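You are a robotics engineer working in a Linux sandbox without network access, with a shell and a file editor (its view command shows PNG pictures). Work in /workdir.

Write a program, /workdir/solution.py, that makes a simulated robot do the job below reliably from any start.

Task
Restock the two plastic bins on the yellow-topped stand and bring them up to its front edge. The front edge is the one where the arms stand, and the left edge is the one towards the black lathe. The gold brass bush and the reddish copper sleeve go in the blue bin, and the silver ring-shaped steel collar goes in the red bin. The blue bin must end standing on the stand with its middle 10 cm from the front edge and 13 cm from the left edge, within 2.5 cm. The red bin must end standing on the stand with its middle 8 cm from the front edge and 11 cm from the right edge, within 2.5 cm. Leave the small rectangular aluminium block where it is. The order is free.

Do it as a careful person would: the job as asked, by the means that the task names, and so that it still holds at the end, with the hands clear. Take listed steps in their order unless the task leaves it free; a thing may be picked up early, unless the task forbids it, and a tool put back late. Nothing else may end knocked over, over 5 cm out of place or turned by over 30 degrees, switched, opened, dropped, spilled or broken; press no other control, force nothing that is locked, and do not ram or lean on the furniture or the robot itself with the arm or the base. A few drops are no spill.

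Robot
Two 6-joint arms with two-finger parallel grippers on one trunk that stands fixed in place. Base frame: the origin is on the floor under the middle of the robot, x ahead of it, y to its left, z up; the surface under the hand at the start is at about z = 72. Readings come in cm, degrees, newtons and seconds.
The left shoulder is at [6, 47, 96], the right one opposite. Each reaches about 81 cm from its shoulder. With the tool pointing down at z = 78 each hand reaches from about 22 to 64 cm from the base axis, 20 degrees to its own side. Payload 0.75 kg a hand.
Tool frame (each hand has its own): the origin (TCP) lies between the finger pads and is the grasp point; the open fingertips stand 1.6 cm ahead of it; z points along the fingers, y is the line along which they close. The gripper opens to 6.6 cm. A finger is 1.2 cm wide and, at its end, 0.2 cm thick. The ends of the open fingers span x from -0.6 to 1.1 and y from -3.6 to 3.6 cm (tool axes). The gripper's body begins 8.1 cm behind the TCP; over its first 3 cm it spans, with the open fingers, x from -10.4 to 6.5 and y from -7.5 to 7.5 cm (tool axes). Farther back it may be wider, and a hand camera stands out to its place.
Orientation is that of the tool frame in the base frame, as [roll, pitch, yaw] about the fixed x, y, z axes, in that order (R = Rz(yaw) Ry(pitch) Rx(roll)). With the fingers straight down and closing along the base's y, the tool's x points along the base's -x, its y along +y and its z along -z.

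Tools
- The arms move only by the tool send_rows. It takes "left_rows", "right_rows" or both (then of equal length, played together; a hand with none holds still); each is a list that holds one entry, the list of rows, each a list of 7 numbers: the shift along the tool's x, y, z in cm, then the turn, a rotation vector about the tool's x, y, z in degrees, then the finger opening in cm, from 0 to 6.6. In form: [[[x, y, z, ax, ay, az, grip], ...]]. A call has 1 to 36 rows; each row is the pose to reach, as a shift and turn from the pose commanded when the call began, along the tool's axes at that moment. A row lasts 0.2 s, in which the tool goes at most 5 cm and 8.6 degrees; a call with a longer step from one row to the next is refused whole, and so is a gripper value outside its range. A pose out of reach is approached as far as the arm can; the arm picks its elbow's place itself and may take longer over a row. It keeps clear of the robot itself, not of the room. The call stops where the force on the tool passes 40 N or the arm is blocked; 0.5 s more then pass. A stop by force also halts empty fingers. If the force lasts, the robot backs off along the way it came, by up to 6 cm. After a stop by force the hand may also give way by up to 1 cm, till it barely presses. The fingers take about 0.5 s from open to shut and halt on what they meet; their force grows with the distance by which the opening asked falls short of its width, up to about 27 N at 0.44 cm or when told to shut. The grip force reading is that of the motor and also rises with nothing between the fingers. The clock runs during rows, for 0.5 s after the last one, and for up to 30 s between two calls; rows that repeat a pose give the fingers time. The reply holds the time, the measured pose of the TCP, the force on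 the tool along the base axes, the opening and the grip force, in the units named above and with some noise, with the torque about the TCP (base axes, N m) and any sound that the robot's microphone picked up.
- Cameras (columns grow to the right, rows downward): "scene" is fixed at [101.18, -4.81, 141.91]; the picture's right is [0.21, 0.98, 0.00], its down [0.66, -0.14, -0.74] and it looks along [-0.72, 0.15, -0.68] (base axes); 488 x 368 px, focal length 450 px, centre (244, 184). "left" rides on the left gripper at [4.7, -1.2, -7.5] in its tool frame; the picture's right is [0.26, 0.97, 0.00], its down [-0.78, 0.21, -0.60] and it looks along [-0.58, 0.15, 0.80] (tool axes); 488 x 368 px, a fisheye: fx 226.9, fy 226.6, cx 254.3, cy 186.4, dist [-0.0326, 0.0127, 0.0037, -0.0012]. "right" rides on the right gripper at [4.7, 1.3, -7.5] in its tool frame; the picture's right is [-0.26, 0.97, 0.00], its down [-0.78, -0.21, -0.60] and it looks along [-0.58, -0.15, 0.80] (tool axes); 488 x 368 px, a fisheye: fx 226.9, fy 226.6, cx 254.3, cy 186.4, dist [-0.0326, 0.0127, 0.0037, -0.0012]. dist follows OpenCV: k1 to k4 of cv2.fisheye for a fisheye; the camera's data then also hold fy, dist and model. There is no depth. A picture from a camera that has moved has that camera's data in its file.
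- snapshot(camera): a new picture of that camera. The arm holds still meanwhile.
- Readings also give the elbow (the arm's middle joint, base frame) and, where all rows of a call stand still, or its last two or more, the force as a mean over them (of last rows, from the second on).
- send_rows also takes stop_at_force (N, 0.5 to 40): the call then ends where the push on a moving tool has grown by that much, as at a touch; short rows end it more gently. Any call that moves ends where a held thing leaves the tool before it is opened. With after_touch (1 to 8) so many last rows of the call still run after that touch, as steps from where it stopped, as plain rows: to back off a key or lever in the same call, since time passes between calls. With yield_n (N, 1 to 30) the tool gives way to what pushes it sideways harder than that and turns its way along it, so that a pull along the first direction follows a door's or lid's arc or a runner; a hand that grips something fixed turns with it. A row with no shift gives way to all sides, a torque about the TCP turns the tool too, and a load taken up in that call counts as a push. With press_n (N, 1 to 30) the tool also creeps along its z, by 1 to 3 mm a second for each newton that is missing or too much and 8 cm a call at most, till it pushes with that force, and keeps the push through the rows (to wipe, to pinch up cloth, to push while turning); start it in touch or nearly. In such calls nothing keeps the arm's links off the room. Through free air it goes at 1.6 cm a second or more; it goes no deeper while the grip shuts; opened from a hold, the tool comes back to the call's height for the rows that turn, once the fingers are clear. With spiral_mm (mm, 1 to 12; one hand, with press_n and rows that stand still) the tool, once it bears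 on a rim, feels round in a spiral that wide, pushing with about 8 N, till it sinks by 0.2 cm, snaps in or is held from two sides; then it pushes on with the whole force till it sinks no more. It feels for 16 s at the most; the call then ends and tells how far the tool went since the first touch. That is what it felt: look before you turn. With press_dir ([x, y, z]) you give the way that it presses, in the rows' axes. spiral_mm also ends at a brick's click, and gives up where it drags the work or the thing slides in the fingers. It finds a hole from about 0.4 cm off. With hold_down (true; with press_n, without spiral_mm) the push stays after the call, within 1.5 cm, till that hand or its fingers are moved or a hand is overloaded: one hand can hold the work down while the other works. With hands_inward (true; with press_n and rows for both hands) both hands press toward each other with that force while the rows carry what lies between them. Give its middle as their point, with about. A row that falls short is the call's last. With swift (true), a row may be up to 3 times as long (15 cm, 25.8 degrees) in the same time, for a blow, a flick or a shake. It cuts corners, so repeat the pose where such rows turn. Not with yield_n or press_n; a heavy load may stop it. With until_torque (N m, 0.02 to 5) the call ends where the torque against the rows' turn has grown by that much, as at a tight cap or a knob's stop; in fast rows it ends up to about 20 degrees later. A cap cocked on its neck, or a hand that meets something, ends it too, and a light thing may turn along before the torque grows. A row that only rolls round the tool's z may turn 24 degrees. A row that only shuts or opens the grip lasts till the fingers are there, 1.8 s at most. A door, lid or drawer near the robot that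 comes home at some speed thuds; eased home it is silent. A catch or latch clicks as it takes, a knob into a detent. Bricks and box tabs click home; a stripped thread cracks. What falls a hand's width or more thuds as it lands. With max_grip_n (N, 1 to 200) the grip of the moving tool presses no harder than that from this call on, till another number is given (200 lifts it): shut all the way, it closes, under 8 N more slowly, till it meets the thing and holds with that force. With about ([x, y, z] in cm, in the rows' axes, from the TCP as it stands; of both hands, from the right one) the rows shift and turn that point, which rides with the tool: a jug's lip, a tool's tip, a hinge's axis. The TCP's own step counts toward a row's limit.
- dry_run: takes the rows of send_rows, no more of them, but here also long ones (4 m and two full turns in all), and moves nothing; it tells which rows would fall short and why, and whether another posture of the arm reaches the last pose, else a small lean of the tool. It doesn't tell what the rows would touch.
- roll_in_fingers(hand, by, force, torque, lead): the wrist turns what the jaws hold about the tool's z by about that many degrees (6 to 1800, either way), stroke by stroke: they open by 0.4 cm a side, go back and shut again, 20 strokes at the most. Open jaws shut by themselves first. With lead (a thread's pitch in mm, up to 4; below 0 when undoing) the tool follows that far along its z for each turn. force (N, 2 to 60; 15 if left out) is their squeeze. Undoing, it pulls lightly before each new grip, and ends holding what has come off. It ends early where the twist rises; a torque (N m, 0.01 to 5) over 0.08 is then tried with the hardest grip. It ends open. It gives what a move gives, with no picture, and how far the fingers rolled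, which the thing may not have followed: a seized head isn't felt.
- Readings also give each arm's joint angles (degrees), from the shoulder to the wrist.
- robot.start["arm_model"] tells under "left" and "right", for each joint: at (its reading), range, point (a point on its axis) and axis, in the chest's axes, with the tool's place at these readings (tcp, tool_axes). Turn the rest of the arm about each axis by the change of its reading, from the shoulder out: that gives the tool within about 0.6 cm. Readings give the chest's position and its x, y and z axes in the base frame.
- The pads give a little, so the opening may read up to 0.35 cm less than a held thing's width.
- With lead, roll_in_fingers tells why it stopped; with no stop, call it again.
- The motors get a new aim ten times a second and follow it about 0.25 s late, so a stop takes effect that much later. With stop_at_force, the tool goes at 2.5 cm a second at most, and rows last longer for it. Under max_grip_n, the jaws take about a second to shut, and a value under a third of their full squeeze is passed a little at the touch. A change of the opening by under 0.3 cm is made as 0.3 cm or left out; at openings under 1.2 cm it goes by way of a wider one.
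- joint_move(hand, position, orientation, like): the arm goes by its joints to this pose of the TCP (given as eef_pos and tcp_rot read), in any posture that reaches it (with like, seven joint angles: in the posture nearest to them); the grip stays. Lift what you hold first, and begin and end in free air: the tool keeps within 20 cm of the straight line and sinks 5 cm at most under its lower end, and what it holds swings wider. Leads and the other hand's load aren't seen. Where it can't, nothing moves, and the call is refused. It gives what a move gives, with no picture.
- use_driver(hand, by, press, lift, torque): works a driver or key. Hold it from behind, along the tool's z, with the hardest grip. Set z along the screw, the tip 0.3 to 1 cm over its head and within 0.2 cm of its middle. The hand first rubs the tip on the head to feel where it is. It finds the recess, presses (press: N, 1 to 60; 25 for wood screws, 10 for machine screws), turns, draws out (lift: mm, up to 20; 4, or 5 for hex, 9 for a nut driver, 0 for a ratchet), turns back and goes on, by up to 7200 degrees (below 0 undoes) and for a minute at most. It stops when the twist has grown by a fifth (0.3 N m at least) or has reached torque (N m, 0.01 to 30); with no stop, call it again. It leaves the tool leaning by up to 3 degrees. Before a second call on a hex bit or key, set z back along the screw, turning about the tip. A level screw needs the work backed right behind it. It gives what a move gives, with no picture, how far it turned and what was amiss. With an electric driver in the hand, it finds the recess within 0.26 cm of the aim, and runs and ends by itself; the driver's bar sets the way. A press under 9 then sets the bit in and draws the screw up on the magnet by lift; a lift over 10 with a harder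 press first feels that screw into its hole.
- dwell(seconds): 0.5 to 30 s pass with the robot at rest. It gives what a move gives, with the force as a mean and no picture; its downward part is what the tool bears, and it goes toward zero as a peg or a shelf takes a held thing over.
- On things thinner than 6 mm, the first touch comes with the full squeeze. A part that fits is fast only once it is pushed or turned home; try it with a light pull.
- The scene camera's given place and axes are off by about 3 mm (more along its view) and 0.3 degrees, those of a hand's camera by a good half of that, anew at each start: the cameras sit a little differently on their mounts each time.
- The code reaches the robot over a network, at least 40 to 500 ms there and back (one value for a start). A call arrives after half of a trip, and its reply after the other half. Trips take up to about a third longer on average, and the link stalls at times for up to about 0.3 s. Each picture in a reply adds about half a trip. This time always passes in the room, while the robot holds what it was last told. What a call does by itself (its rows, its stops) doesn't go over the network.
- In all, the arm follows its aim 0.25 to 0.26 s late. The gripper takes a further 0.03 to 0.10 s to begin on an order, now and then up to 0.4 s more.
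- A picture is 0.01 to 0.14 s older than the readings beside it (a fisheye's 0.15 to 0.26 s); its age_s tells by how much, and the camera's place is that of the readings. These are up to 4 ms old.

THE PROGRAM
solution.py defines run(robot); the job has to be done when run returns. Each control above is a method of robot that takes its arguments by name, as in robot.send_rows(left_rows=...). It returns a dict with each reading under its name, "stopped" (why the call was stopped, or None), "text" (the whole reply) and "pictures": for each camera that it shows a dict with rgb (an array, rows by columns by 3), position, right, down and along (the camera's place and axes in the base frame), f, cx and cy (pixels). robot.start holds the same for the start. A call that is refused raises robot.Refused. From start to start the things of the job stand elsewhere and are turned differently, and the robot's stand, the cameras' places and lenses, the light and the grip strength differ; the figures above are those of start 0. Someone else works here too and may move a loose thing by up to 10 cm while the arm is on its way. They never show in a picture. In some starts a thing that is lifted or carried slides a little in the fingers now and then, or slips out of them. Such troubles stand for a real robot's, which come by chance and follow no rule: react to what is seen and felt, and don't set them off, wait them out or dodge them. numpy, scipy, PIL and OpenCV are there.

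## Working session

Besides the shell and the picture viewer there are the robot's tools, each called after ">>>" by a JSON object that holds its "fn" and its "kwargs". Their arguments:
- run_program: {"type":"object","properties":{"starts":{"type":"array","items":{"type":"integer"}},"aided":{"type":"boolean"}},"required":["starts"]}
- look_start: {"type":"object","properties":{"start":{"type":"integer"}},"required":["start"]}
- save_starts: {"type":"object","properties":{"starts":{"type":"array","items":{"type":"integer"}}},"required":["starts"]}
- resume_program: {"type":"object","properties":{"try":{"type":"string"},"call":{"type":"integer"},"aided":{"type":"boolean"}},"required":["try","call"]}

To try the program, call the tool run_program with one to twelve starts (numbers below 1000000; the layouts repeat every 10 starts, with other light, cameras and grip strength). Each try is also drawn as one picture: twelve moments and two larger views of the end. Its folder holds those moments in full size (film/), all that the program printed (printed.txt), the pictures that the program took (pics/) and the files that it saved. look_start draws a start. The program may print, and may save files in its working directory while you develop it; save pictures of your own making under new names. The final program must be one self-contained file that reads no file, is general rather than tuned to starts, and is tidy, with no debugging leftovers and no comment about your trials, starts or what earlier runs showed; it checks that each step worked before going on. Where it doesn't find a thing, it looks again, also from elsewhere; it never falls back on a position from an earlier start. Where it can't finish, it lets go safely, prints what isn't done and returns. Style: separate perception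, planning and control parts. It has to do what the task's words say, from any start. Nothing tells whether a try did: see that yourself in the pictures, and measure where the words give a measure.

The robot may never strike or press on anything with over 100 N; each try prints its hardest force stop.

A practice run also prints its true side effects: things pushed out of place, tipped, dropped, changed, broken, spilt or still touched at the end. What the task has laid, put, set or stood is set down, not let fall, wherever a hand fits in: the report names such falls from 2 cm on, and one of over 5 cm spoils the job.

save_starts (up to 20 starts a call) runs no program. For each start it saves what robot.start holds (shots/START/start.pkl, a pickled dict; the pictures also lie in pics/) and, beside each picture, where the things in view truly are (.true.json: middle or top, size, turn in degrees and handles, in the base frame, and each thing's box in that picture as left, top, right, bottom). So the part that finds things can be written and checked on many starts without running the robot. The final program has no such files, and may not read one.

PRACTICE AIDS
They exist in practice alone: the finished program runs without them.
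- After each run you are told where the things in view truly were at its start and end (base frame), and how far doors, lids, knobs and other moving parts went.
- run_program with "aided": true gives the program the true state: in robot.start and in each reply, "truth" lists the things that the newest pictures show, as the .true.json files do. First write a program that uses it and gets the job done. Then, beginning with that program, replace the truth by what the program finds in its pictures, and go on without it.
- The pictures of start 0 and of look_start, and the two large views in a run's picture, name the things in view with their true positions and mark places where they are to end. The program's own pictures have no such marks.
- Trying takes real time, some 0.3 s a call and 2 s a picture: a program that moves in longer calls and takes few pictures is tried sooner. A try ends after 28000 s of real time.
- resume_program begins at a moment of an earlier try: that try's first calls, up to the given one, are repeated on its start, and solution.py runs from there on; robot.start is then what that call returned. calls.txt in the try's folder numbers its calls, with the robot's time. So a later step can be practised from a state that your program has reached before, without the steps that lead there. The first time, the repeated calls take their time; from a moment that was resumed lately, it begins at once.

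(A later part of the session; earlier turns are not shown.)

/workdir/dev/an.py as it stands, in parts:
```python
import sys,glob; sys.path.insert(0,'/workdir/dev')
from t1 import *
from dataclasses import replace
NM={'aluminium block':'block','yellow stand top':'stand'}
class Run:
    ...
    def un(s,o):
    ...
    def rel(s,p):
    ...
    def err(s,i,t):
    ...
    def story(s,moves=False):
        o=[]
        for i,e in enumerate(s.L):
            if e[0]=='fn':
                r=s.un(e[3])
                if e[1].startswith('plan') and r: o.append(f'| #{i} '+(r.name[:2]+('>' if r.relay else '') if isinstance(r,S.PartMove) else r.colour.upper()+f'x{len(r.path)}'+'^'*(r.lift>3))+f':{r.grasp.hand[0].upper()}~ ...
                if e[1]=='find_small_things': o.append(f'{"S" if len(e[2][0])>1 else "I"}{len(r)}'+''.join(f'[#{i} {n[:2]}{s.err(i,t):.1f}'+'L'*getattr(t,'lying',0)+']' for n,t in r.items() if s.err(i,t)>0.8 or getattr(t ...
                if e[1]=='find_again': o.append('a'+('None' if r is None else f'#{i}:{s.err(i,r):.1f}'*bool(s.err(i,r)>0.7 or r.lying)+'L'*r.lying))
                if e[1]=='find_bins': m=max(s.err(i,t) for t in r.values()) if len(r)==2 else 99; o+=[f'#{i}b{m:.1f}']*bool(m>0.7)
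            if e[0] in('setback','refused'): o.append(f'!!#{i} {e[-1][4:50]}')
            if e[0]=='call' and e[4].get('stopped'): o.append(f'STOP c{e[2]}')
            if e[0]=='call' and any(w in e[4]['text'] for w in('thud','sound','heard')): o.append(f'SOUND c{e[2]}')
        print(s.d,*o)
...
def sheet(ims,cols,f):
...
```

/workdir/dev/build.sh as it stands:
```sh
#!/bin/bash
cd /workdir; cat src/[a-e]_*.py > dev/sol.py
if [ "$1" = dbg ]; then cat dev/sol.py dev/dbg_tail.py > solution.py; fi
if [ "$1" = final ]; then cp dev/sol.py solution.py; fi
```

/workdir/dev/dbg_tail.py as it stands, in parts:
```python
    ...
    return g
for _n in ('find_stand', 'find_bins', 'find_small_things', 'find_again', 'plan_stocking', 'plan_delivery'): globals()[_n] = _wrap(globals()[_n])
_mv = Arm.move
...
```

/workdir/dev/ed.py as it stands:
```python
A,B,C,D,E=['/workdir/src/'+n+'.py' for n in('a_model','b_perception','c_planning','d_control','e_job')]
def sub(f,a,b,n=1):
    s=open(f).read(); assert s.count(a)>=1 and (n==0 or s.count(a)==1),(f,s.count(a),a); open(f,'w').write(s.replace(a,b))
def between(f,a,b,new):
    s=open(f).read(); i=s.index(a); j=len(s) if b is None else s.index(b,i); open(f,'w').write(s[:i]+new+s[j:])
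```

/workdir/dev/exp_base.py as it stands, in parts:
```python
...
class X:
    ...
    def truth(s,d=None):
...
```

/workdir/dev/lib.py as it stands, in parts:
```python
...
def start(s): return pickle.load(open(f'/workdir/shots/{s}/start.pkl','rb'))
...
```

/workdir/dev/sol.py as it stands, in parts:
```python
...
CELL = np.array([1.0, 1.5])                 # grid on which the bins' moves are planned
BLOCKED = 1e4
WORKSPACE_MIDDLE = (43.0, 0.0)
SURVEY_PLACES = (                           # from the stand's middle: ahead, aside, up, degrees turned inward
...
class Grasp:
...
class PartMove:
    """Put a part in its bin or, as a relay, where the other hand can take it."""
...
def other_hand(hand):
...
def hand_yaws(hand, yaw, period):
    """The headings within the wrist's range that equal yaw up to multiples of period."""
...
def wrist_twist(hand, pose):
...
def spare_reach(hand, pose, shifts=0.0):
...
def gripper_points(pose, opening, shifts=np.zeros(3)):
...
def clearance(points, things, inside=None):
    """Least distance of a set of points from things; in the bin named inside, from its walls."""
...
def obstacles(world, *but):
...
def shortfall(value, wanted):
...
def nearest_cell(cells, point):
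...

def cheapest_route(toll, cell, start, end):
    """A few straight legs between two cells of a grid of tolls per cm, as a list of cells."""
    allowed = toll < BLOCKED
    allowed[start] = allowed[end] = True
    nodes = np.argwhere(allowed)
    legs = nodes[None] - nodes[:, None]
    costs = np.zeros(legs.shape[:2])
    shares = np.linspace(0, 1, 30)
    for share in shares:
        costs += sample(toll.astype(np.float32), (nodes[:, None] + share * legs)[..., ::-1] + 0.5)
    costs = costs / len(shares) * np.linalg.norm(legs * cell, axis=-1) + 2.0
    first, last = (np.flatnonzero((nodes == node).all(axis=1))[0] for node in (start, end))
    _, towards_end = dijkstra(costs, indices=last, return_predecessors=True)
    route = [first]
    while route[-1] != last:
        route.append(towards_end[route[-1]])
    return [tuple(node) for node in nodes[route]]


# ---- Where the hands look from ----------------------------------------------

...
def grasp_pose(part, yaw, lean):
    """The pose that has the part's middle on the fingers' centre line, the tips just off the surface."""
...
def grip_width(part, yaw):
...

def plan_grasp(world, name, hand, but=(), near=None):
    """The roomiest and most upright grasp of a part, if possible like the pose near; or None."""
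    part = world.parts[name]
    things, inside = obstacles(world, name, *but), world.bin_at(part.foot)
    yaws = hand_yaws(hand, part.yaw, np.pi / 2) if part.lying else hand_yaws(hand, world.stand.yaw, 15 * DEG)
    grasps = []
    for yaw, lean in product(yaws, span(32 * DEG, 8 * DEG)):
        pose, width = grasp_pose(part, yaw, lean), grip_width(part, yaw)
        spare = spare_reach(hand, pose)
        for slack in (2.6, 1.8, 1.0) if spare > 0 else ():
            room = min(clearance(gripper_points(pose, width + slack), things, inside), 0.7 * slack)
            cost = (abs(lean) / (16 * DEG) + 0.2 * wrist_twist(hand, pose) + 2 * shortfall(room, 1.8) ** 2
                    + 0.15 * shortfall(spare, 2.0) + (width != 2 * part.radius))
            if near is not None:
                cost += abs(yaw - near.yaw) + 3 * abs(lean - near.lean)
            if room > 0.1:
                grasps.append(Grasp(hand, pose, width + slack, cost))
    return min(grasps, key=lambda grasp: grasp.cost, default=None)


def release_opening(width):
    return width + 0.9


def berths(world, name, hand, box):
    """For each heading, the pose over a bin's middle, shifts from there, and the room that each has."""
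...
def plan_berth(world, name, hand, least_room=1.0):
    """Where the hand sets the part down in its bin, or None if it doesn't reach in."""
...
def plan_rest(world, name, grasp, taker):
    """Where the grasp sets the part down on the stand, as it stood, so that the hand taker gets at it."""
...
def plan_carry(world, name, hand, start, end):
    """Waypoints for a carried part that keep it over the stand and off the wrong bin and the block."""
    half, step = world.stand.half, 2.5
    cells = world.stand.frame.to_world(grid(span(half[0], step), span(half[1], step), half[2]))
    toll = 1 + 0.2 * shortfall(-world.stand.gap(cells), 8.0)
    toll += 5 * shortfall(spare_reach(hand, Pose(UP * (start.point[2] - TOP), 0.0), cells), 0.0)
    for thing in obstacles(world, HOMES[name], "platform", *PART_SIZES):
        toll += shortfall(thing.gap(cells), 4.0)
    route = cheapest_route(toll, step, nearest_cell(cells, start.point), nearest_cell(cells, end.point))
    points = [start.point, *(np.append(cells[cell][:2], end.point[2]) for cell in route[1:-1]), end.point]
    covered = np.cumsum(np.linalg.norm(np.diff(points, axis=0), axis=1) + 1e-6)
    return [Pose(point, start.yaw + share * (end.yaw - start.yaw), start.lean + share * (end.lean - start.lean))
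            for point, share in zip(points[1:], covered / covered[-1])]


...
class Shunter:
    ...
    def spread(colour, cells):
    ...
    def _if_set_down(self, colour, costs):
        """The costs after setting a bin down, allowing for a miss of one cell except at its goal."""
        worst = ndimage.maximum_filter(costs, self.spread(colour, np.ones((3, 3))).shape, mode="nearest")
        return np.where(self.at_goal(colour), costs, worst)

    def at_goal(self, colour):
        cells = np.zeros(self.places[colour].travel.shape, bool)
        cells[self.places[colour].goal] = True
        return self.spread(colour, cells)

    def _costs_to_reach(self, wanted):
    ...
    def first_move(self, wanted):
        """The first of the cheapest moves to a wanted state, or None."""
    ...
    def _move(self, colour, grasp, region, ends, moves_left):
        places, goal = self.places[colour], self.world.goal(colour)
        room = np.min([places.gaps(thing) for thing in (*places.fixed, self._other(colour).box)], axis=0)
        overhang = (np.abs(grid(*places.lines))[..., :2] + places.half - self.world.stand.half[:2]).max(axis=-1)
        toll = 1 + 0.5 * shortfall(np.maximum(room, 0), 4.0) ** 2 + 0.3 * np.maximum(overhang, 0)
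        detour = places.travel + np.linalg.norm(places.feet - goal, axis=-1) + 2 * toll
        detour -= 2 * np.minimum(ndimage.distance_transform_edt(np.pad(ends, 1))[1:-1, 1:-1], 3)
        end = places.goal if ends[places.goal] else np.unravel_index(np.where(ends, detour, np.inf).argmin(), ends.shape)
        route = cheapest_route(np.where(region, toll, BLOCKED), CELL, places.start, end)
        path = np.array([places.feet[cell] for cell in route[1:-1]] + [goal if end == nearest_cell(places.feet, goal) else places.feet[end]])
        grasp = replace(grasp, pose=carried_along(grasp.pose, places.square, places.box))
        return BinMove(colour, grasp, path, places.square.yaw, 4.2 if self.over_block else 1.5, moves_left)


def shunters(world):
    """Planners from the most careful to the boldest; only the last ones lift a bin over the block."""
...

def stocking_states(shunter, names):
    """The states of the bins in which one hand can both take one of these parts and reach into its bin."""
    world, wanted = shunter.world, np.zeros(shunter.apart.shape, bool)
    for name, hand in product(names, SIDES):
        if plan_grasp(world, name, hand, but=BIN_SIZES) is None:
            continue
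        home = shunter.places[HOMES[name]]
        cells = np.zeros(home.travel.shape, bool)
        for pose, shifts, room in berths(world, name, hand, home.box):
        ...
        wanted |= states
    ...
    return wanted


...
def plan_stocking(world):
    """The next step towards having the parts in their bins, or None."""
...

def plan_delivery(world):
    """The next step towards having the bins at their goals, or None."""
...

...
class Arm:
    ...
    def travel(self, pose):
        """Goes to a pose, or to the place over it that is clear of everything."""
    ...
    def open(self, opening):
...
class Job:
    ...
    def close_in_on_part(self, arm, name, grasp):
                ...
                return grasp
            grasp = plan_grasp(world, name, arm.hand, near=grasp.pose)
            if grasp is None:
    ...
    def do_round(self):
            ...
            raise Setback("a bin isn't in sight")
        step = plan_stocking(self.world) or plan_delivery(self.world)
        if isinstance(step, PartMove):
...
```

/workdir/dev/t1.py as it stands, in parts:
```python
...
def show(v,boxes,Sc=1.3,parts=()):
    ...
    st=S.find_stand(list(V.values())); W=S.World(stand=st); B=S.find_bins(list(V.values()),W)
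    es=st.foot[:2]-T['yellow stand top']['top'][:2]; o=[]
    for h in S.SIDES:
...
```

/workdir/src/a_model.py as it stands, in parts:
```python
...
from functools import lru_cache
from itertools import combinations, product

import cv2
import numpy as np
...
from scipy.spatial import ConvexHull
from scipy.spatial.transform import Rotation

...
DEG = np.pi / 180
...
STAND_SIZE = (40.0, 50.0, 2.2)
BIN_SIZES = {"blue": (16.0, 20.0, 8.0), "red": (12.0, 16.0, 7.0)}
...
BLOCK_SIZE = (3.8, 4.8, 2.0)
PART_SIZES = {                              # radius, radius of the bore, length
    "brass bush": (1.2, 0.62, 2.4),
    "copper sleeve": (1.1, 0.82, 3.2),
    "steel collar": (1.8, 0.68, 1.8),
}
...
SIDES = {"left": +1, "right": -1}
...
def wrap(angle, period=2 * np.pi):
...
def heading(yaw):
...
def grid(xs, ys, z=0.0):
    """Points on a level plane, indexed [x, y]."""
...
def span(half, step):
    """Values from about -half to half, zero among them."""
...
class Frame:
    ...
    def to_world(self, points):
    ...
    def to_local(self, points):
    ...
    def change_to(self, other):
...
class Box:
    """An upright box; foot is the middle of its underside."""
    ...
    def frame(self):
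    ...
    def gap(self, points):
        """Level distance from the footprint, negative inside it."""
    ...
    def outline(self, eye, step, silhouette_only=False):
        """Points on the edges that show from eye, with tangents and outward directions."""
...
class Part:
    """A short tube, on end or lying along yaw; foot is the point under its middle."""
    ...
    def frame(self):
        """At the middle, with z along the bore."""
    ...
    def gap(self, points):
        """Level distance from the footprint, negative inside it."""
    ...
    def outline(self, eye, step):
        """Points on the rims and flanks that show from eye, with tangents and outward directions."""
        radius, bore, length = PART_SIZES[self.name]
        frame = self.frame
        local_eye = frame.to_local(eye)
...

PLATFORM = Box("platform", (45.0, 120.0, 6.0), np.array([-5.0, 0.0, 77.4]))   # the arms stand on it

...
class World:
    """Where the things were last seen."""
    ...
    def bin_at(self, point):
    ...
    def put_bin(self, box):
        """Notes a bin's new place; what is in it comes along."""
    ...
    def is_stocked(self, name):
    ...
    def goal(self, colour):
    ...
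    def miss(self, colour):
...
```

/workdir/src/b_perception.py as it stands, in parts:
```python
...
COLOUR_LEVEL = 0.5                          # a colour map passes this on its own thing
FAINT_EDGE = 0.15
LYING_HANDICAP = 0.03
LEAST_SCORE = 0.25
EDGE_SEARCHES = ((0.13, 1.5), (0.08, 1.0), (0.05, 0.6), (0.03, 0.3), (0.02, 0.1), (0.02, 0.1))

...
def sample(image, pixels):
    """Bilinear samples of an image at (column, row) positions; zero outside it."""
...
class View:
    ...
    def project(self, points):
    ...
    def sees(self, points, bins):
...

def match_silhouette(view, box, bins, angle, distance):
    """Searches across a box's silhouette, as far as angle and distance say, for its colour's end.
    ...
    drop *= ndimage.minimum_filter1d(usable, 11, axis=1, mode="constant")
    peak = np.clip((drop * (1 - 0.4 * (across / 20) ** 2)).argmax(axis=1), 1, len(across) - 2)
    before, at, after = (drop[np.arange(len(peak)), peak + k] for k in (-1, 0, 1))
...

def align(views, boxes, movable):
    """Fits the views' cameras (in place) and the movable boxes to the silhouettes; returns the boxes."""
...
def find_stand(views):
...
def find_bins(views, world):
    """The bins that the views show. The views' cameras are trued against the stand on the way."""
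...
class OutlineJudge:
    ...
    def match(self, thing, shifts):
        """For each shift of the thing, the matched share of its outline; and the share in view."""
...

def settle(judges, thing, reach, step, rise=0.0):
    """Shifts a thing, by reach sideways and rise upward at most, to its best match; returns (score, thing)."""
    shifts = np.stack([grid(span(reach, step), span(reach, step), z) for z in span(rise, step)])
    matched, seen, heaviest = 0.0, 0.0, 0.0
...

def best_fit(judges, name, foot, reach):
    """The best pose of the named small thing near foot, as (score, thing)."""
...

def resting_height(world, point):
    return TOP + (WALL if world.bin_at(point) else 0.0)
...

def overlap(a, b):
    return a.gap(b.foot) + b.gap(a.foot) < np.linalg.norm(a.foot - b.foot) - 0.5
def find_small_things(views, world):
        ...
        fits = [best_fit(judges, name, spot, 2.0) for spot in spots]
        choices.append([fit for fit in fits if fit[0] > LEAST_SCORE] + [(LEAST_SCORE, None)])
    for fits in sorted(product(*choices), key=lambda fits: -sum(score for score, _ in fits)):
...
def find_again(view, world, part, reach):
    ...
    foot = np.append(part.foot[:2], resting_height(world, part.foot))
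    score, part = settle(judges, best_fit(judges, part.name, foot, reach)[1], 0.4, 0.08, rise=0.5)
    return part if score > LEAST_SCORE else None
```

View /workdir/v/a.png

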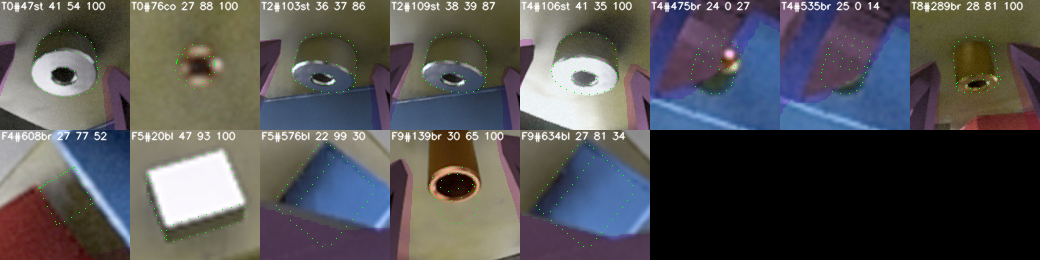

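```bash
cd /workdir/dev && python - <<'X'
from ed import *
sub(B,'''

def settle(''','''
    def body(self, thing):
        """The share of a thing's image that is unlike its surroundings, and that share's colour."""
        view = self.view
        points = thing.outline(view.frame.origin, 0.25)[0]
        pixels, scale = view.project(points[view.sees(points, self.bins)]), view.scale(thing.foot)
        sides = ConvexHull(pixels, qhull_options="QJ").equations
        cells = pixels.mean(axis=0) + scale * grid(span(4, 0.2), span(4, 0.2))[..., :2]
        cells = cells[sample(view.open, cells) > 0.99]
        outside = (cells @ sides[:, :2].T + sides[:, 2]).max(axis=1) / scale
        inner, around = cells[outside < -0.1], cells[(outside > 0.35) & (outside < 0.9)]
        if min(len(inner), len(around)) < 10:
            return np.zeros(4)
        unlike = np.percentile(cdist(sample(view.tones, inner), sample(view.tones, around)), 10, axis=1)
        weights = np.clip(unlike - 0.5, 0, 1) / len(inner)
        return np.append(weights.sum(), weights @ sample(view.rgb, inner))


def settle(''')
sub(A,"from scipy.spatial.transform","from scipy.spatial.distance import cdist\nfrom scipy.spatial.transform")
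between(B,"def best_fit(","def resting_height",'''def credibility(judges, thing):
    """From 0 to 1: the thing is in plain view, stands out, and has the hue of its metal."""
    shares = [judge.match(thing, np.zeros(3))[1] for judge in judges]
    witnesses = [(share, judge) for share, judge in zip(shares, judges) if share > PLAIN_VIEW]
    if not witnesses:
        return 0.0
    weights = [share * judge.view.scale(thing.foot) for share, judge in witnesses]
    unlike, r, g, b = np.average([judge.body(thing) for _, judge in witnesses], axis=0, weights=weights)
    other_metal = "brass bush" if r - g > 0.83 * (g - b) else "copper sleeve"
    return min(unlike / 0.8, 1.0) * (0.75 if thing.name == other_metal else 1.0)


def best_fit(judges, name, foot, reach):
    """The best pose of the named small thing near foot, as (score, thing)."""
    yaws = np.arange(8) * np.pi / 8
    if name == "block":
        postures = [[Box(name, BLOCK_SIZE, foot, yaw) for yaw in yaws]]
    else:
        postures = [[Part(name, foot)], [Part(name, foot, yaw, lying=True) for yaw in yaws]]
    fits = []
    for guesses, handicap in zip(postures, (0.0, LYING_HANDICAP)):
        _, thing = max((settle(judges, guess, reach, 0.2) for guess in guesses), key=itemgetter(0))
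        turns = span(10 * DEG, 5 * DEG) if len(guesses) > 1 else [0.0]
        guesses = [replace(thing, yaw=thing.yaw + turn) for turn in turns]
        score, thing = max((settle(judges, guess, 0.3, 0.06) for guess in guesses), key=itemgetter(0))
        fits.append(((score - handicap) * credibility(judges, thing), thing))
    return max(fits, key=itemgetter(0))


''')
sub(A,"from itertools import combinations, product\n","from itertools import combinations, product\nfrom operator import itemgetter\n")
sub(B,"LEAST_SCORE = 0.25\n","PLAIN_VIEW = 0.5                            # share of an outline that has to show\nFOUND, FOUND_AGAIN = 0.23, 0.13             # least scores of a small thing\n")
sub(B,'''        choices.append([fit for fit in fits if fit[0] > LEAST_SCORE] + [(LEAST_SCORE, None)])''','''        choices.append([(FOUND, None)] + [fit for fit in fits if fit[0] > FOUND and can_rest(world, fit[1])])''')
sub(B,'''def overlap(''','''def can_rest(world, thing):
    return world.stand.gap(thing.foot) < 0 and all(abs(box.gap(thing.foot)) > 0.5 for box in world.bins.values())


def overlap(''')
sub(B,'''    score, part = settle(judges, best_fit(judges, part.name, foot, reach)[1], 0.4, 0.08, rise=0.5)
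    return part if score > LEAST_SCORE else None''','''    score, part = best_fit(judges, part.name, foot, reach)
    return settle(judges, part, 0.4, 0.08, rise=0.5)[1] if score > FOUND_AGAIN else None''')
X
./build.sh; cat > /tmp/b.py <<'E'
import sys; sys.path.insert(0,'/workdir/dev')
from an import *
for d in('005_start7','005_start1'):
  r=Run(d)
  for i,e in enumerate(r.L):
    if e[0]=='fn' and e[1]=='plan_delivery' and e[3]:
        W=r.un(e[2])[0]; m=r.un(e[3]); loc=lambda p:np.array2string(W.stand.frame.to_local(p)[...,:2]+[20,25],precision=1).replace('\n','')
        print(i,'blue',loc(W.bins['blue'].foot),'red',loc(W.bins['red'].foot),'blk',loc(W.block.foot),m.colour,m.moves_left,loc(m.path),'%.1fs'%e[4])
# close-up height estimates
for d in sorted(glob.glob('/workdir/runs/005*')):
  r=Run(d.split('/')[-1]); print(r.d,*[f"{e[3]['name'][0]}{e[3]['foot'][2]-72:+.1f}" for e in r.L if e[0]=='fn' and e[1]=='find_again' and e[3]][:11])
E
python /tmp/b.py
```

```text
249 blue [ 21.8  20.0] red [ 35.4  42.9] blk [ 36.0  31.0] blue 1 [[ 17.8  21.5] [ 10.0  37.0]] 0.9s
309 blue [ 10.2  37.3] red [ 35.6  42.6] blk [ 36.1  30.9] blue 2 [[ 20.2  16.3] [ 25.2  14.8]] 1.0s
369 blue [ 25.3  15.0] red [ 35.3  42.8] blk [ 36.0  31.1] blue 1 [[ 20.3  16.5] [ 10.0  37.0]] 0.9s
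429 blue [ 10.2  37.2] red [ 35.5  42.8] blk [ 36.1  31.0] blue 2 [[ 20.2  16.2] [ 25.2  14.7]] 1.0s
489 blue [ 25.2  15.1] red [ 35.3  42.8] blk [ 35.9  31.1] red 1 [[ 34.3  44.3] [ 26.3  44.3] [  7.3  35.3] [  7.3  12.8] [  8.0  11.0]] 1.0s
549 blue [ 25.3  15.1] red [  7.7  11.0] blk [ 36.1  31.0] blue 0 [[ 24.3  16.6] [ 24.3  31.6] [ 10.0  37.0]] 0.9s
286 blue [ 21.6  18.8] red [ 30.6  43.8] blk [ 36.0  31.3] blue 1 [[ 12.6  21.8] [ 10.0  37.0]] 1.0s
346 blue [ 10.4  37.0] red [ 30.7  43.8] blk [ 36.0  31.1] blue 2 [[  6.4  40.0]] 1.1s
406 blue [  6.7  40.1] red [ 30.7  43.9] blk [ 35.9  31.2] red 1 [[ 24.7  43.9] [ 24.7  21.4] [ 22.7  18.4] [  8.0  11.0]] 1.0s
466 blue [  6.6  40.0] red [  7.6  10.9] blk [ 36.1  31.1] blue 0 [[ 10.0  37.0]] 1.0s
005_start1 s-0.2 s-0.2 s-0.2 c-0.3 c-0.2 c-0.3 b-0.4 b-0.5 b-0.5 b-0.5
005_start2 b-0.3 b-0.3 b-0.1 s-0.4 s-0.3 s-0.1 s-0.1 c-0.3 c-0.3 c-0.2
005_start4 s-0.4 s-0.2 s+0.2 c-0.5 c-0.2 c+0.3 b+0.0 b+0.5 b+0.1 b+0.0
005_start5 c+0.0 c+0.2 c+0.0 c-0.2 s-0.5 s-0.1 s-0.1 b-0.5 b-0.5 b-0.2
005_start6 b-0.3 b-0.2 b-0.2 b-0.2 c-0.4 c-0.4 c-0.3 c-0.5 c-0.4 c-0.5 c-0.5
005_start7 s-0.5 s-0.5 s-0.4 b-0.5 b-0.4 b-0.3 c-0.3 c+0.0 c-0.3
005_start8 s-0.5 s-0.2 s-0.4 c-0.5 c-0.5 c-0.2 b-0.3 b-0.4 b-0.2
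005_start9 s-0.5 s-0.5 s-0.5 b-0.4 b-0.5 b+0.3 b+0.2 b-0.5 b-0.5 b-0.4 b+0.1
```

```bash
cd /workdir/dev && cat > /tmp/b.py <<'E'
import sys; sys.path.insert(0,'/workdir/dev')
from an import *
ims=[]
for d,i0 in(('004_start3',268),('005_start1',95),('005_start5',440)):
    r=Run(d); i=next(i for i in range(i0,999) if r.L[i][:2]==('fn','find_bins')); e=r.L[i]
    V,W=r.un(e[2]); B=S.find_bins(V,W)
    print(d,i,*[np.r_[r.rel(b.foot)[:2]-r.T[i][c]['centre'][:2],S.wrap(b.yaw-r.stand.yaw,np.pi)/S.DEG-r.T[i][c]['yaw']] for c,b in B.items()],*[r.un(p['frame']).change_to(v.frame)/[1,1,1,S.DEG,S.DEG,S.DEG] for p,v in zip(e[2][0],V)])
    for v in V:
        im=show(v,[W.stand,*B.values()],1.1)
        for b in [W.stand,*B.values()]:
            for uv in S.match_silhouette(v,b,list(B.values()),0.02,0.1)[2]: cv2.circle(im,tuple(np.round(uv*1.1-.5).astype(int)),1,(0,255,255),-1)
        ims.append(im)
sheet(ims[::2]+ims[1::2],3,'a.png')
E
python /tmp/b.py
```

```text
004_start3 280 [ 0.00 -0.04 -0.41] [-0.80  0.47 -1.27] [-0.03 -0.05 -0.11 -0.00  0.12  0.02] [ 0.17 -0.10 -0.05 -0.47 -0.50 -1.86]
005_start1 99 [ 0.01  0.07 -0.11] [ 0.02  0.89 -0.17] [ 0.06 -0.13 -0.06 -0.24  0.01 -0.10] [-0.17 -0.17  0.03  0.27 -0.18  0.03]
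005_start5 446 [-0.01 -0.02  0.13] [-0.78 -0.09  2.19] [-0.19 -0.20 -0.07 -0.06  0.20  0.11] [ 0.15  0.62 -0.29 -1.23 -0.88 -0.00]
```

View /workdir/v/a.png

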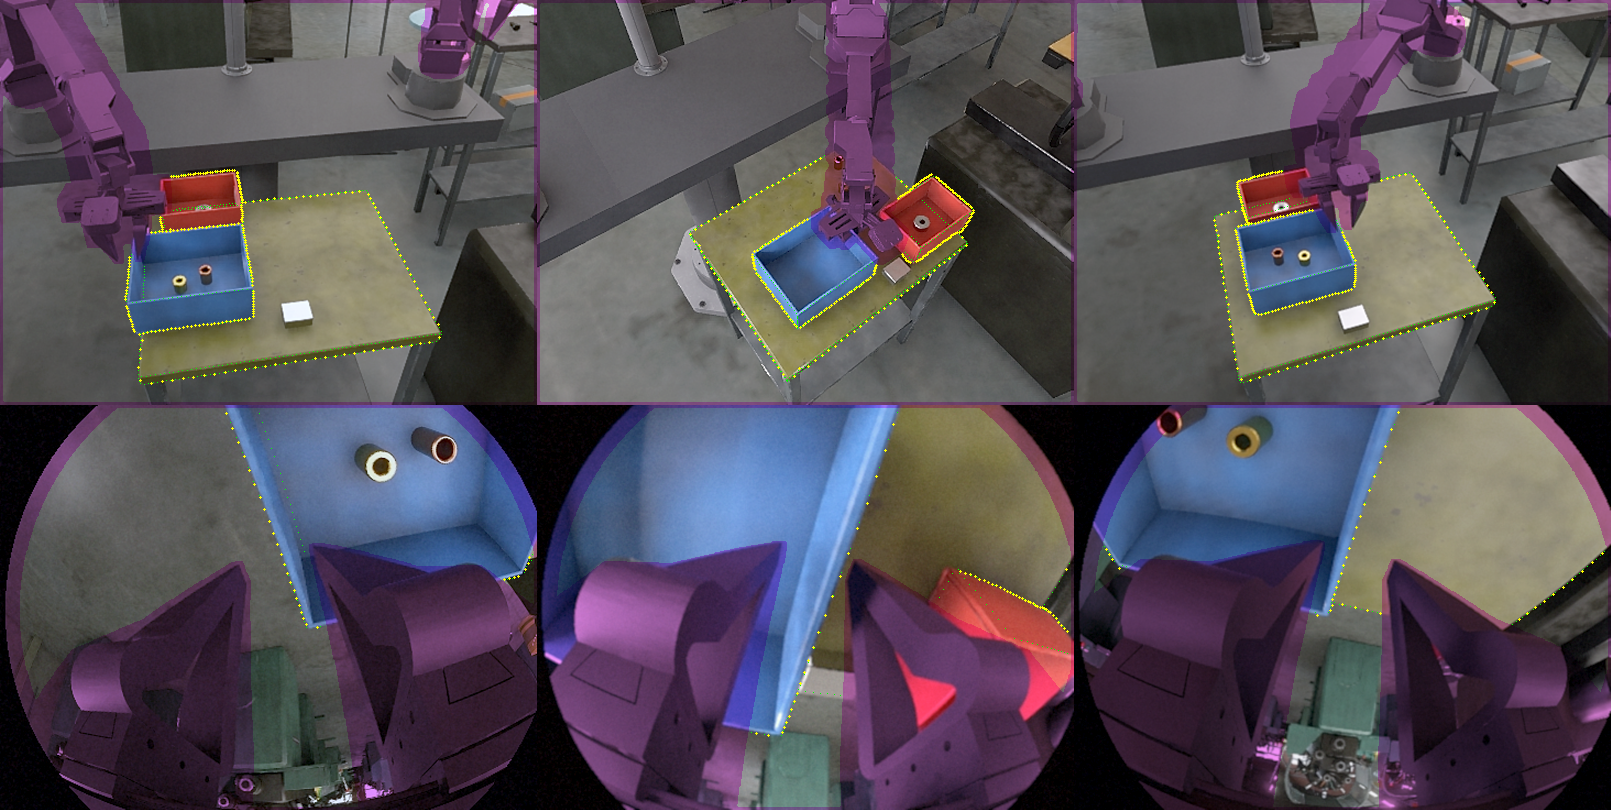

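```bash
cd /workdir/dev && cat > evb.py <<'E'
from an import *
from multiprocessing import Pool
cv2.setNumThreads(1)
def work(a):
    d,every=a; r=Run(d); out=[]
    e=next(e for e in r.L if e[:2]==('fn','find_stand')); r.stand=S.find_stand(r.un(e[2])[0])
    for i in [i for i,e in enumerate(r.L) if e[:2]==('fn','find_bins')][::every]:
        V,W=r.un(r.L[i][2]); W.stand=r.stand; B=S.find_bins(V,W)
        for c in S.BIN_SIZES:
            if c not in B: out.append((d,i,c,len(V),99,0,0)); continue
            b=B[c]; l,n,f,p=S.match_silhouette(V[0],b,list(B.values()),.02,.1)
            out.append((d,i,c,len(V),r.err(i,b),abs(S.wrap(b.yaw-r.stand.yaw-r.T[i][c]['yaw']*S.DEG,np.pi))/S.DEG,np.median(((f-V[0].project(b.frame.to_world(l)))*n).sum(1)) if len(l) else 0))
    return out
def ev(pat,every,tag=''):
    with Pool(2) as p: O=sum(p.map(work,[(d.split('/')[-1],every) for d in sorted(glob.glob('/workdir/runs/'+pat))],1),[])
    for c in S.BIN_SIZES:
        X=np.array([o[4:] for o in O if o[2]==c]); print(tag,c,len(X),'pos',np.percentile(X[:,0],[50,90,98,100]),'yaw',np.percentile(X[:,1],[50,98,100]),'grow px',np.percentile(X[:,2],[5,50,95]))
    print('   ',[(o[0],o[1],o[2],round(float(o[4]),1)) for o in sorted(O,key=lambda o:-o[4])[:4]])
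if __name__=='__main__': ev(sys.argv[1],int(sys.argv[2]))
E
cat > /tmp/b.py <<'E'
import sys; sys.path.insert(0,'/workdir/dev')
from evb import *
ev('00[45]*',4,'old')
import inspect
src=inspect.getsource(S.match_silhouette).replace("""    peak = np.clip(""","""    steep = ndimage.correlate1d(sample(view.rgb, lines) @ TINTS[box.name], kernel, axis=1)
    drop = ndimage.maximum_filter1d(drop, 5, axis=1) * (drop > 0) * np.maximum(steep, 0) / (ndimage.maximum_filter1d(np.abs(steep), 13, axis=1) + 1)
    peak = np.clip(""")
S.TINTS={'blue':(-.7,-.3,1),'red':(1,-1,0),'stand':(0,1,-1)}
exec(src,S.__dict__); ev('00[45]*',4,'steep')
E
export OMP_NUM_THREADS=1 OPENBLAS_NUM_THREADS=1; time python /tmp/b.py
```

```text
old blue 98 pos [ 0.12  0.22  0.36  0.44] yaw [ 0.27  0.89  1.67] grow px [-0.06  0.15  0.53]
old red 98 pos [ 0.15  0.34  0.48  0.93] yaw [ 0.44  1.91  2.10] grow px [-0.23  0.25  0.76]
    [('004_start3', 280, 'red', 0.9), ('005_start5', 463, 'red', 0.8), ('005_start9', 264, 'red', 0.5), ('005_start5', 415, 'red', 0.4)]
steep blue 98 pos [ 0.08  0.17  0.25  0.47] yaw [ 0.17  0.63  1.57] grow px [-0.05  0.09  0.19]
steep red 98 pos [ 0.11  0.22  0.33  0.46] yaw [ 0.24  0.92  1.17] grow px [-0.13  0.10  0.24]
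    [('005_start9', 411, 'blue', 0.5), ('004_start3', 280, 'red', 0.5), ('005_start5', 463, 'red', 0.5), ('005_start9', 264, 'red', 0.3)]
real	0m32.899s
user	1m3.203s
sys	0m0.375s
```

```bash
cd /workdir/dev && python - <<'X'
from ed import *
between(B,"def match_silhouette(","def align(",'''def colour_ends(view, name, lines):
    """How clearly the named colour ends at each place along lines of pixels."""
    usable = sample(view.open, lines) > 0.99
    for colour in BIN_SIZES if name == "stand" else ():
        usable &= sample(view.maps[colour], lines) < COLOUR_LEVEL
    kernel = np.array([1, 2, 3, 2, 0, -2, -3, -2, -1]) / 8
    drop = ndimage.correlate1d(sample(view.maps[name], lines), kernel)
    steepness = ndimage.correlate1d(sample(view.rgb, lines) @ TINTS[name], kernel)
    crest = np.maximum(steepness, 0) / (ndimage.maximum_filter1d(np.abs(steepness), 13) + 1)
    usable = (drop > 0) & ndimage.minimum_filter1d(usable, 11, mode="constant")
    return usable * crest * ndimage.maximum_filter1d(drop, 5)


def match_silhouette(view, box, bins, angle, distance):
    """Searches across a box's silhouette, as far as angle and distance say, for its colour's end.

    Returns the matched points in the box's frame, their normals, the pixels found and the search's pitch.
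    """
    others = [other for other in bins if other.name != box.name]
    points, tangents, outward = box.outline(view.frame.origin, max(box.size) / 30, silhouette_only=True)
    pixels, normals = view.project(points), view.normals(points, tangents, outward)
    pitch = (angle * view.focal[0] + distance * view.scale(points)) / 20
    across = np.arange(-24, 25)
    ends = colour_ends(view, box.name, pixels[:, None] + normals[:, None] * np.outer(pitch, across)[..., None])
    peak = np.clip((ends * (1 - 0.4 * (across / 20) ** 2)).argmax(axis=1), 1, len(across) - 2)
    before, at, after = (ends[np.arange(len(peak)), peak + k] for k in (-1, 0, 1))
    offset = across[peak] + np.clip((after - before) / (4 * at - 2 * before - 2 * after + 1e-6), -1, 1)
    good = view.sees(points, others) & (np.minimum(before, after) > 0.13)
    found = pixels + normals * (pitch * offset)[:, None]
    return box.frame.to_local(points[good]), normals[good], found[good], pitch[good]


''')
sub(B,"FAINT_EDGE = 0.15\n",'TINTS = {"blue": (-0.7, -0.3, 1.0), "red": (1.0, -1.0, 0.0), "stand": (0.0, 1.0, -1.0)}\nFAINT_EDGE = 0.15\n')
sub(A,'''        radius, bore, length = PART_SIZES[self.name]
''','''        radius, bore, length = self.radius - CHAMFER, PART_SIZES[self.name][1], self.length
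''')
sub(A,'''HOMES = ''','''CHAMFER = 0.025
HOMES = ''')
# grasp hysteresis
between(C,"def plan_grasp(","def release_opening",'''def plan_grasp(world, name, hand, but=(), under_way=None):
    """The roomiest and most upright grasp of a part, or None. A pose under way is kept if it will do."""
    part = world.parts[name]
    things, inside = obstacles(world, name, *but), world.bin_at(part.foot)
    yaws = hand_yaws(hand, part.yaw, np.pi / 2) if part.lying else hand_yaws(hand, world.stand.yaw, 15 * DEG)
    least_spare, least_room = (-1.0, -0.3) if under_way else (0.0, 0.1)
    grasps = []
    for yaw, lean in product(yaws, span(32 * DEG, 8 * DEG)):
        pose, width = grasp_pose(part, yaw, lean), grip_width(part, yaw)
        spare = spare_reach(hand, pose)
        for slack in (2.6, 1.8, 1.0) if spare > least_spare else ():
            room = min(clearance(gripper_points(pose, width + slack), things, inside), 0.7 * slack)
            cost = (abs(lean) / (16 * DEG) + 0.2 * wrist_twist(hand, pose) + 2 * shortfall(room, 1.8) ** 2
                    + 0.15 * shortfall(spare, 2.0) + shortfall(spare, 0.0) + (width != 2 * part.radius))
            if under_way:
                cost += abs(yaw - under_way.yaw) + 3 * abs(lean - under_way.lean)
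            if room > least_room:
                grasps.append(Grasp(hand, pose, width + slack, cost))
    return min(grasps, key=lambda grasp: grasp.cost, default=None)


''')
sub(E,"near=grasp.pose","under_way=grasp.pose")
sub(C,'''        """The costs after setting a bin down, allowing for a miss of one cell except at its goal."""
        worst = ndimage.maximum_filter(costs, self.spread(colour, np.ones((3, 3))).shape, mode="nearest")
        return np.where(self.at_goal(colour), costs, worst)

    def at_goal(self, colour):
        cells = np.zeros(self.places[colour].travel.shape, bool)
        cells[self.places[colour].goal] = True
        return self.spread(colour, cells)
''','''        """The costs after setting a bin down, allowing for a miss of one cell."""
        return ndimage.maximum_filter(costs, self.spread(colour, np.ones((3, 3))).shape, mode="nearest")

    def at_goal(self, colour):
        cells = np.zeros(self.places[colour].travel.shape, bool)
        cells[self.places[colour].goal] = True
        return self.spread(colour, ndimage.maximum_filter(cells, 3))
''')
X
./build.sh; cat > t3.py <<'E'
import sys; sys.path.insert(0,'/workdir/dev')
from t1 import *
from dataclasses import replace
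from multiprocessing import Pool
cv2.setNumThreads(1)
def world_of(T):
    f=lambda t:np.r_[t['centre'][:2],72.]
    W=S.World(stand=S.Box('stand',S.STAND_SIZE,np.r_[T['yellow stand top']['top'][:2],72-S.STAND_SIZE[2]]),block=S.Box('block',S.BLOCK_SIZE,f(T['aluminium block'])))
    W.bins={c:S.Box(c,S.BIN_SIZES[c],f(T[c])) for c in S.BIN_SIZES}; W.parts={n:S.Part(n,f(T[n])) for n in S.PART_SIZES}
    return W
def rim(t):
    if isinstance(t,S.Part): return t.outline(t.foot+[.01,0,100],.3)[0]
    return t.outline(t.foot+[0,0,100],.3)[0]
def free(W,t,inbin=False):
    P=rim(t)
    if W.stand.gap(P).max()>0: return False
    for o in S.obstacles(W,t.name,'platform'):
        if inbin and o.name in S.BIN_SIZES and o.gap(P).max()<-S.WALL: continue
        if t.name in S.BIN_SIZES and o.name in S.PART_SIZES and W.bin_at(o.foot)==t.name: continue
        if o.gap(P).min()<.2 or t.gap(o.foot)<0: return False
    return True
def disturb(W,rng,name,drop):
    for _ in range(200):
        t=W.parts.get(name) or W.bins[name]; n=replace(t,foot=t.foot+S.heading(rng.uniform(0,7))*rng.uniform(4,25 if drop else 10))
        if drop and name in W.parts: n=replace(n,lying=bool(rng.random()<.6 and name!='steel collar'),yaw=rng.uniform(0,3.14),foot=np.r_[n.foot[:2],S.resting_height(W,n.foot)])
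        if drop and name in W.bins: n=replace(t,foot=t.foot+(n.foot-t.foot)/3,yaw=t.yaw+rng.normal(0,.25))
        if free(W,n,drop and name in W.parts):
            if name in W.parts: W.parts[name]=n
            else: W.put_bin(n)
            return
def sim(W,rng,noise=0.35,trouble=0,drop=False):
    out=[]; when=rng.integers(0,5) if trouble else -1
    for k in range(18):
        st=S.plan_stocking(W) or S.plan_delivery(W)
        if st is None: break
        if k==when: disturb(W,rng,getattr(st,'name',None) or st.colour,drop); out.append('*'); continue
        g=st.grasp; tag=f'{g.hand[0].upper()}'+(f'~{g.pose.lean/S.DEG:.0f}' if g.pose.lean else '')
        if isinstance(st,S.PartMove):
            p=S.plan_rest(W,st.name,g,S.other_hand(g.hand)) if st.relay else S.plan_berth(W,st.name,g.hand)
            q=p.frame.to_world([.3,0,1]); W.parts[st.name]=replace(W.parts[st.name],foot=np.r_[q[:2]+rng.normal(0,noise/2,2),72 if st.relay else 72.4],yaw=W.parts[st.name].yaw+p.yaw-g.pose.yaw)
            out.append(f'{st.name[:2]}{">" if st.relay else ""}:{tag}'+(f'(c{g.cost:.1f})' if g.cost>2.5 else ''))
        else:
            b=W.bins[st.colour]; W.put_bin(replace(b,foot=st.path[-1]+np.r_[rng.normal(0,noise,2),0],yaw=st.yaw+rng.normal(0,noise*3*S.DEG)))
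            e=W.stand.frame.to_local(st.path[-1])[:2]+[20,25]
            out.append(f'{st.colour.upper()[0]}:{tag}'+('^' if st.lift>3 else '')+f'x{len(st.path)}>'+('G' if W.miss(st.colour)<1.2 else f'{e[0]:.0f},{e[1]:.0f}'))
    ok=all(W.is_stocked(n) for n in S.HOMES) and all(W.miss(c)<=1.25 for c in W.bins)
    return ok,out
def one(a):
    s,tr,drop=a; t0=time.time(); W=world_of({**truth(s%10+10),**truth(s%10)}); ok,out=sim(W,np.random.default_rng(s),trouble=tr,drop=drop)
    if not ok: pickle.dump(W,open(f'/tmp/w{s}.pkl','wb'))
    return s,ok,time.time()-t0,out
if __name__=='__main__':
    a,b,tr,drop=map(int,sys.argv[1:5])
    with Pool(2) as p: R=p.map(one,[(s,tr,drop) for s in range(a,b)],1)
    for s,ok,t,out in R:
        if b-a<=10 or not ok or len(out)>11 or '^' in ''.join(out): print(s,ok,'%.0fs'%t,*out)
    print('ok',sum(r[1] for r in R),'of',len(R),'steps',np.mean([len(r[3]) for r in R]))
E
export OMP_NUM_THREADS=1 OPENBLAS_NUM_THREADS=1; python t3.py 0 10 0 0; python t3.py 10 70 1 0
```

```text
0 True 9s st:L~16 B:Rx1>25,12 br:R~32(c7.9) B:Rx1>18,20 co:L B:Lx2>9,37 R:Lx5>G B:Lx1>G
1 True 6s co:L st:L B:Lx2>18,19 br:L B:Lx2>6,38 R:Lx4>G B:Lx1>G
2 True 7s br:R st:L~32 B:Rx2>25,7 co:R~8 B:Rx3>5,35 R:L~12x7>G B:Lx1>G
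3 True 5s br:R st:L~8 co:R~16 R:Lx4>3,11 B:Rx8>G R:Rx1>G
4 True 13s R:Lx1>25,42 st:L~24 B:R~22x1>24,9 co:R~24 B:Rx2>15,20 br:L R:Lx1>3,44 B:Lx3>21,43 R:Lx2>G B:Lx2>G
5 True 10s co:R R:Lx1>21,37 st:L~32 B:Rx2>19,9 br:R~16 B:Rx1>21,15 R:Lx2>3,13 B:L~22x2>G R:Rx1>G
6 True 10s br:R~8 B:Rx3>22,18 co:R~32(c6.1) R:Lx1>24,42 st:L~24 R:Lx2>3,22 R:Rx1>3,5 B:Rx3>G R:Rx1>G
7 True 8s st:L B:R~12x3>22,20 br:L co:L~-16 B:Lx2>9,38 R:Lx5>G B:Lx1>G
8 True 10s st:L B:R~12x1>27,7 co:R~16 B:Rx1>19,10 br:R~32 B:Lx1>5,36 R:Lx3>G B:Lx1>G
9 True 6s co:R~16 st:L~-16 B:Rx1>18,17 br:L B:Lx2>9,37 R:L~12x5>G B:Lx1>G
ok 10 of 10 steps 7.8
38 True 16s st:L * br:R~24 R:L^x2>11,39 B:L~12^x2>29,43 co:L R:Lx1>G B:Lx2>G
ok 60 of 60 steps 8.483333333333333
```

```bash
cd /workdir/dev && python - <<'X'
from ed import *
between(C,"def cheapest_route(","# ---- Where the hands look",'''def cheapest_route(toll, allowed, cell, start, end):
    """A few straight legs between two cells of a grid of tolls per cm, as a list of cells."""
    nodes = np.argwhere(allowed)
    legs = nodes[None] - nodes[:, None]
    ground = np.dstack([toll, ~allowed]).astype(np.float32)
    costs = np.zeros(legs.shape[:2])
    shares = np.linspace(0, 1, 30)
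    for share in shares:
        met = sample(ground, (nodes[:, None] + share * legs)[..., ::-1] + 0.5)
        costs += met[..., 0] + BLOCKED * (met[..., 1] > 0.3)
    costs = costs / len(shares) * np.linalg.norm(legs * cell, axis=-1) + 3.0
    first, last = (np.flatnonzero((nodes == node).all(axis=1))[0] for node in (start, end))
    _, towards_end = dijkstra(costs, indices=last, return_predecessors=True)
    route = [first]
    while route[-1] != last:
        route.append(towards_end[route[-1]])
    return [tuple(node) for node in nodes[route]]


''')
sub(C,"    route = cheapest_route(toll, step, nearest_cell(cells, start.point), nearest_cell(cells, end.point))\n","""    ends = (nearest_cell(cells, pose.point) for pose in (start, end))
    route = cheapest_route(toll, np.ones(toll.shape, bool), step, *ends)
""")
sub(C,"cheapest_route(np.where(region, toll, BLOCKED), CELL,","cheapest_route(toll, region, CELL,")
sub(C,'''def plan_grasp(world, name, hand, but=(), under_way=None):''','''def plan_grasp(world, name, hand, max_cost=BLOCKED, but=(), under_way=None):''')
sub(C,"            if room > least_room:\n                grasps","            if room > least_room and cost < max_cost:\n                grasps")
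between(C,"def stocking_states(","def plan_delivery",'''def stocking_states(shunter, names, max_cost):
    """The states of the bins in which one hand can both take one of these parts and reach into its bin."""
    world, wanted = shunter.world, np.zeros(shunter.apart.shape, bool)
    for name, hand in product(names, SIDES):
        free_grasp = plan_grasp(world, name, hand, max_cost - 0.5, but=BIN_SIZES)
        if free_grasp is None or world.bin_at(world.parts[name].foot):
            continue
        home = shunter.places[HOMES[name]]
        cells = np.zeros(home.travel.shape, bool)
        for pose, shifts, room in berths(world, name, hand, home.box):
            cells |= (spare_reach(hand, pose, home.shifts[:, :, None] + shifts[room > 1.5]) > 0.5).any(axis=-1)
        states = shunter.spread(HOMES[name], cells)
        for colour, places in shunter.places.items():
            points = gripper_points(free_grasp.pose, free_grasp.opening, -places.shifts)
            clear = clearance(points, [places.square]) > 1.6
            clear[places.start] |= plan_grasp(world, name, hand, max_cost) is not None
            states = states & shunter.spread(colour, clear)
        wanted |= states
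    wanted[shunter.start] = False
    return wanted


# ---- The next step ----------------------------------------------------------

def plan_relay(world, grasps, max_cost):
    """Of these (name, grasp) pairs, one that passes a part on to the hand that needs it; or None."""
    relays = []
    for name, grasp in grasps:
        taker = other_hand(grasp.hand)
        out_of_reach = plan_grasp(world, name, taker, max_cost) is None
        if (out_of_reach or world.bin_at(world.parts[name].foot)) and plan_rest(world, name, grasp, taker):
            relays.append((plan_berth(world, name, taker) is None, PartMove(name, grasp, relay=True)))
    return min(relays, key=itemgetter(0))[1] if relays else None


def plan_stocking(world, max_cost):
    """The next step towards having the parts in their bins by grasps of at most this cost, or None."""
    names = [name for name in world.parts if not world.is_stocked(name)]
    grasps = [(name, grasp) for name, hand in product(names, SIDES)
              if (grasp := plan_grasp(world, name, hand, max_cost))]
    grasps.sort(key=lambda pair: pair[1].cost)
    for name, grasp in grasps:
        if plan_berth(world, name, grasp.hand):
            return PartMove(name, grasp)
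    relay = plan_relay(world, grasps, max_cost)
    for shunter in shunters(world) if names else ():
        move = shunter.first_move(stocking_states(shunter, names, max_cost))
        if move or relay:
            return move if move and (move.moves_left == 0 or not relay) else relay
    return None


''')
open(C,'a').write('''

def plan_step(world):
    return plan_stocking(world, EASY_GRASP) or plan_stocking(world, BLOCKED) or plan_delivery(world)
''')
sub(C,"BLOCKED = 1e4\n","EASY_GRASP, BLOCKED = 3.2, 1e4              # costs\n")
sub(E,"plan_stocking(self.world) or plan_delivery(self.world)","plan_step(self.world)")
sub('t3.py',"S.plan_stocking(W) or S.plan_delivery(W)","S.plan_step(W)")
sub('dbg_tail.py',"'plan_stocking', 'plan_delivery'","'plan_step'")
X
./build.sh; export OMP_NUM_THREADS=1 OPENBLAS_NUM_THREADS=1; python t3.py 0 10 0 0; python t3.py 100 180 1 1
```

```text
0 True 11s st:L~16 B:Rx1>15,14 co:L B:Rx1>9,9 br:R~32 B:Lx1>9,37 R:Lx4>G B:Lx1>G
1 True 8s co:L st:L B:Lx1>16,17 br:L B:Lx1>6,38 R:Lx3>G B:Lx1>G
2 True 8s br:R st:L~32 B:Rx1>25,7 co:R~8 B:Rx2>5,35 R:L~12x3>G B:Lx1>G
3 True 5s br:R st:L~8 co:R~16 R:Lx2>3,11 B:Rx4>G R:Rx1>G
4 True 25s R:Lx1>25,42 st:L~24 br>:L B:R~22x1>24,9 br:R B:R^x1>20,11 co>:L co:R R:Lx2>3,14 B:L~22x3>G R:Rx1>G
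5 True 11s co:R R:Lx1>21,37 st:L~32 B:Rx1>20,7 br:R~16 R:Lx2>3,13 B:Rx1>21,19 B:L~12x2>G R:Rx1>G
6 True 10s br:R~8 B:Rx1>27,12 co:R~32 R:Lx2>19,38 st:L~24 R:R~22x2>4,8 B:Rx3>G R:Rx1>G
7 True 9s st:L B:R~12x3>22,20 br:L co:L~-16 B:Lx2>9,38 R:Lx4>G B:Lx1>G
8 True 13s st:L B:R~12x1>27,7 co:R~16 B:Rx2>10,7 br:L B:Lx2>5,36 R:Lx3>G B:Lx1>G
9 True 7s co:R~16 st:L~-16 B:Rx1>18,17 br:L B:Lx2>9,37 R:L~12x4>G B:Lx1>G
ok 10 of 10 steps 7.8
104 True 25s R:Lx1>25,42 st:L~24 br>:L * B:R~12x1>25,7 br:R B:R^x1>19,10 co>:L co:R B:L~22x3>5,42 R:L~12x3>G B:Lx1>G
118 True 23s st:L * R:L^x1>16,40 B:L~22^x2>35,43 co:L br:L R:Lx1>G B:Lx2>G
124 True 18s R:Lx1>25,42 st:L~24 br>:L B:R~22x1>24,9 * co:R~24 B:Rx1>17,10 br:R~24 R:Lx1>3,36 B:L~22x2>19,34 R:Lx2>G B:Lx1>G
134 True 26s R:Lx1>25,42 st:L~24 br>:L * B:R~12x1>25,8 br:R B:R^x1>19,11 co>:L co:R B:L~22x3>5,41 R:L~12x3>G B:Lx1>G
144 True 24s R:Lx1>25,42 * st:L~8 br>:L B:R~22x1>24,9 br:R B:R^x1>19,10 co>:L co:R B:L~22x3>5,42 R:L~12x3>G B:Lx1>G
150 True 14s st:L~16 B:Rx1>15,14 * br:L B:R^x1>10,19 R:L~12^x3>28,17 co:L B:Lx1>G R:Rx1>G
154 True 23s R:Lx1>25,42 * st:L~32 br>:L B:R~22x1>25,7 br:R B:R^x1>19,11 co>:L co:R B:L~22x3>5,42 R:L~12x3>G B:Lx1>G
164 True 25s R:Lx1>25,42 st:L~24 * br>:L B:R~22x1>24,9 br:R B:R^x1>19,10 co>:L co:R B:L~22x3>5,41 R:L~12x3>G B:Lx1>G
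168 True 25s st:L * R:L^x1>14,40 B:L~12^x2>31,42 co:L br:L R:Lx1>G B:Lx2>G
174 True 23s R:Lx1>25,42 * st:L~16 br>:L B:R~22x1>24,9 br:R B:R^x1>19,10 co>:L co:R B:L~22x3>5,41 R:L~12x3>G B:Lx1>G
ok 80 of 80 steps 8.5
```

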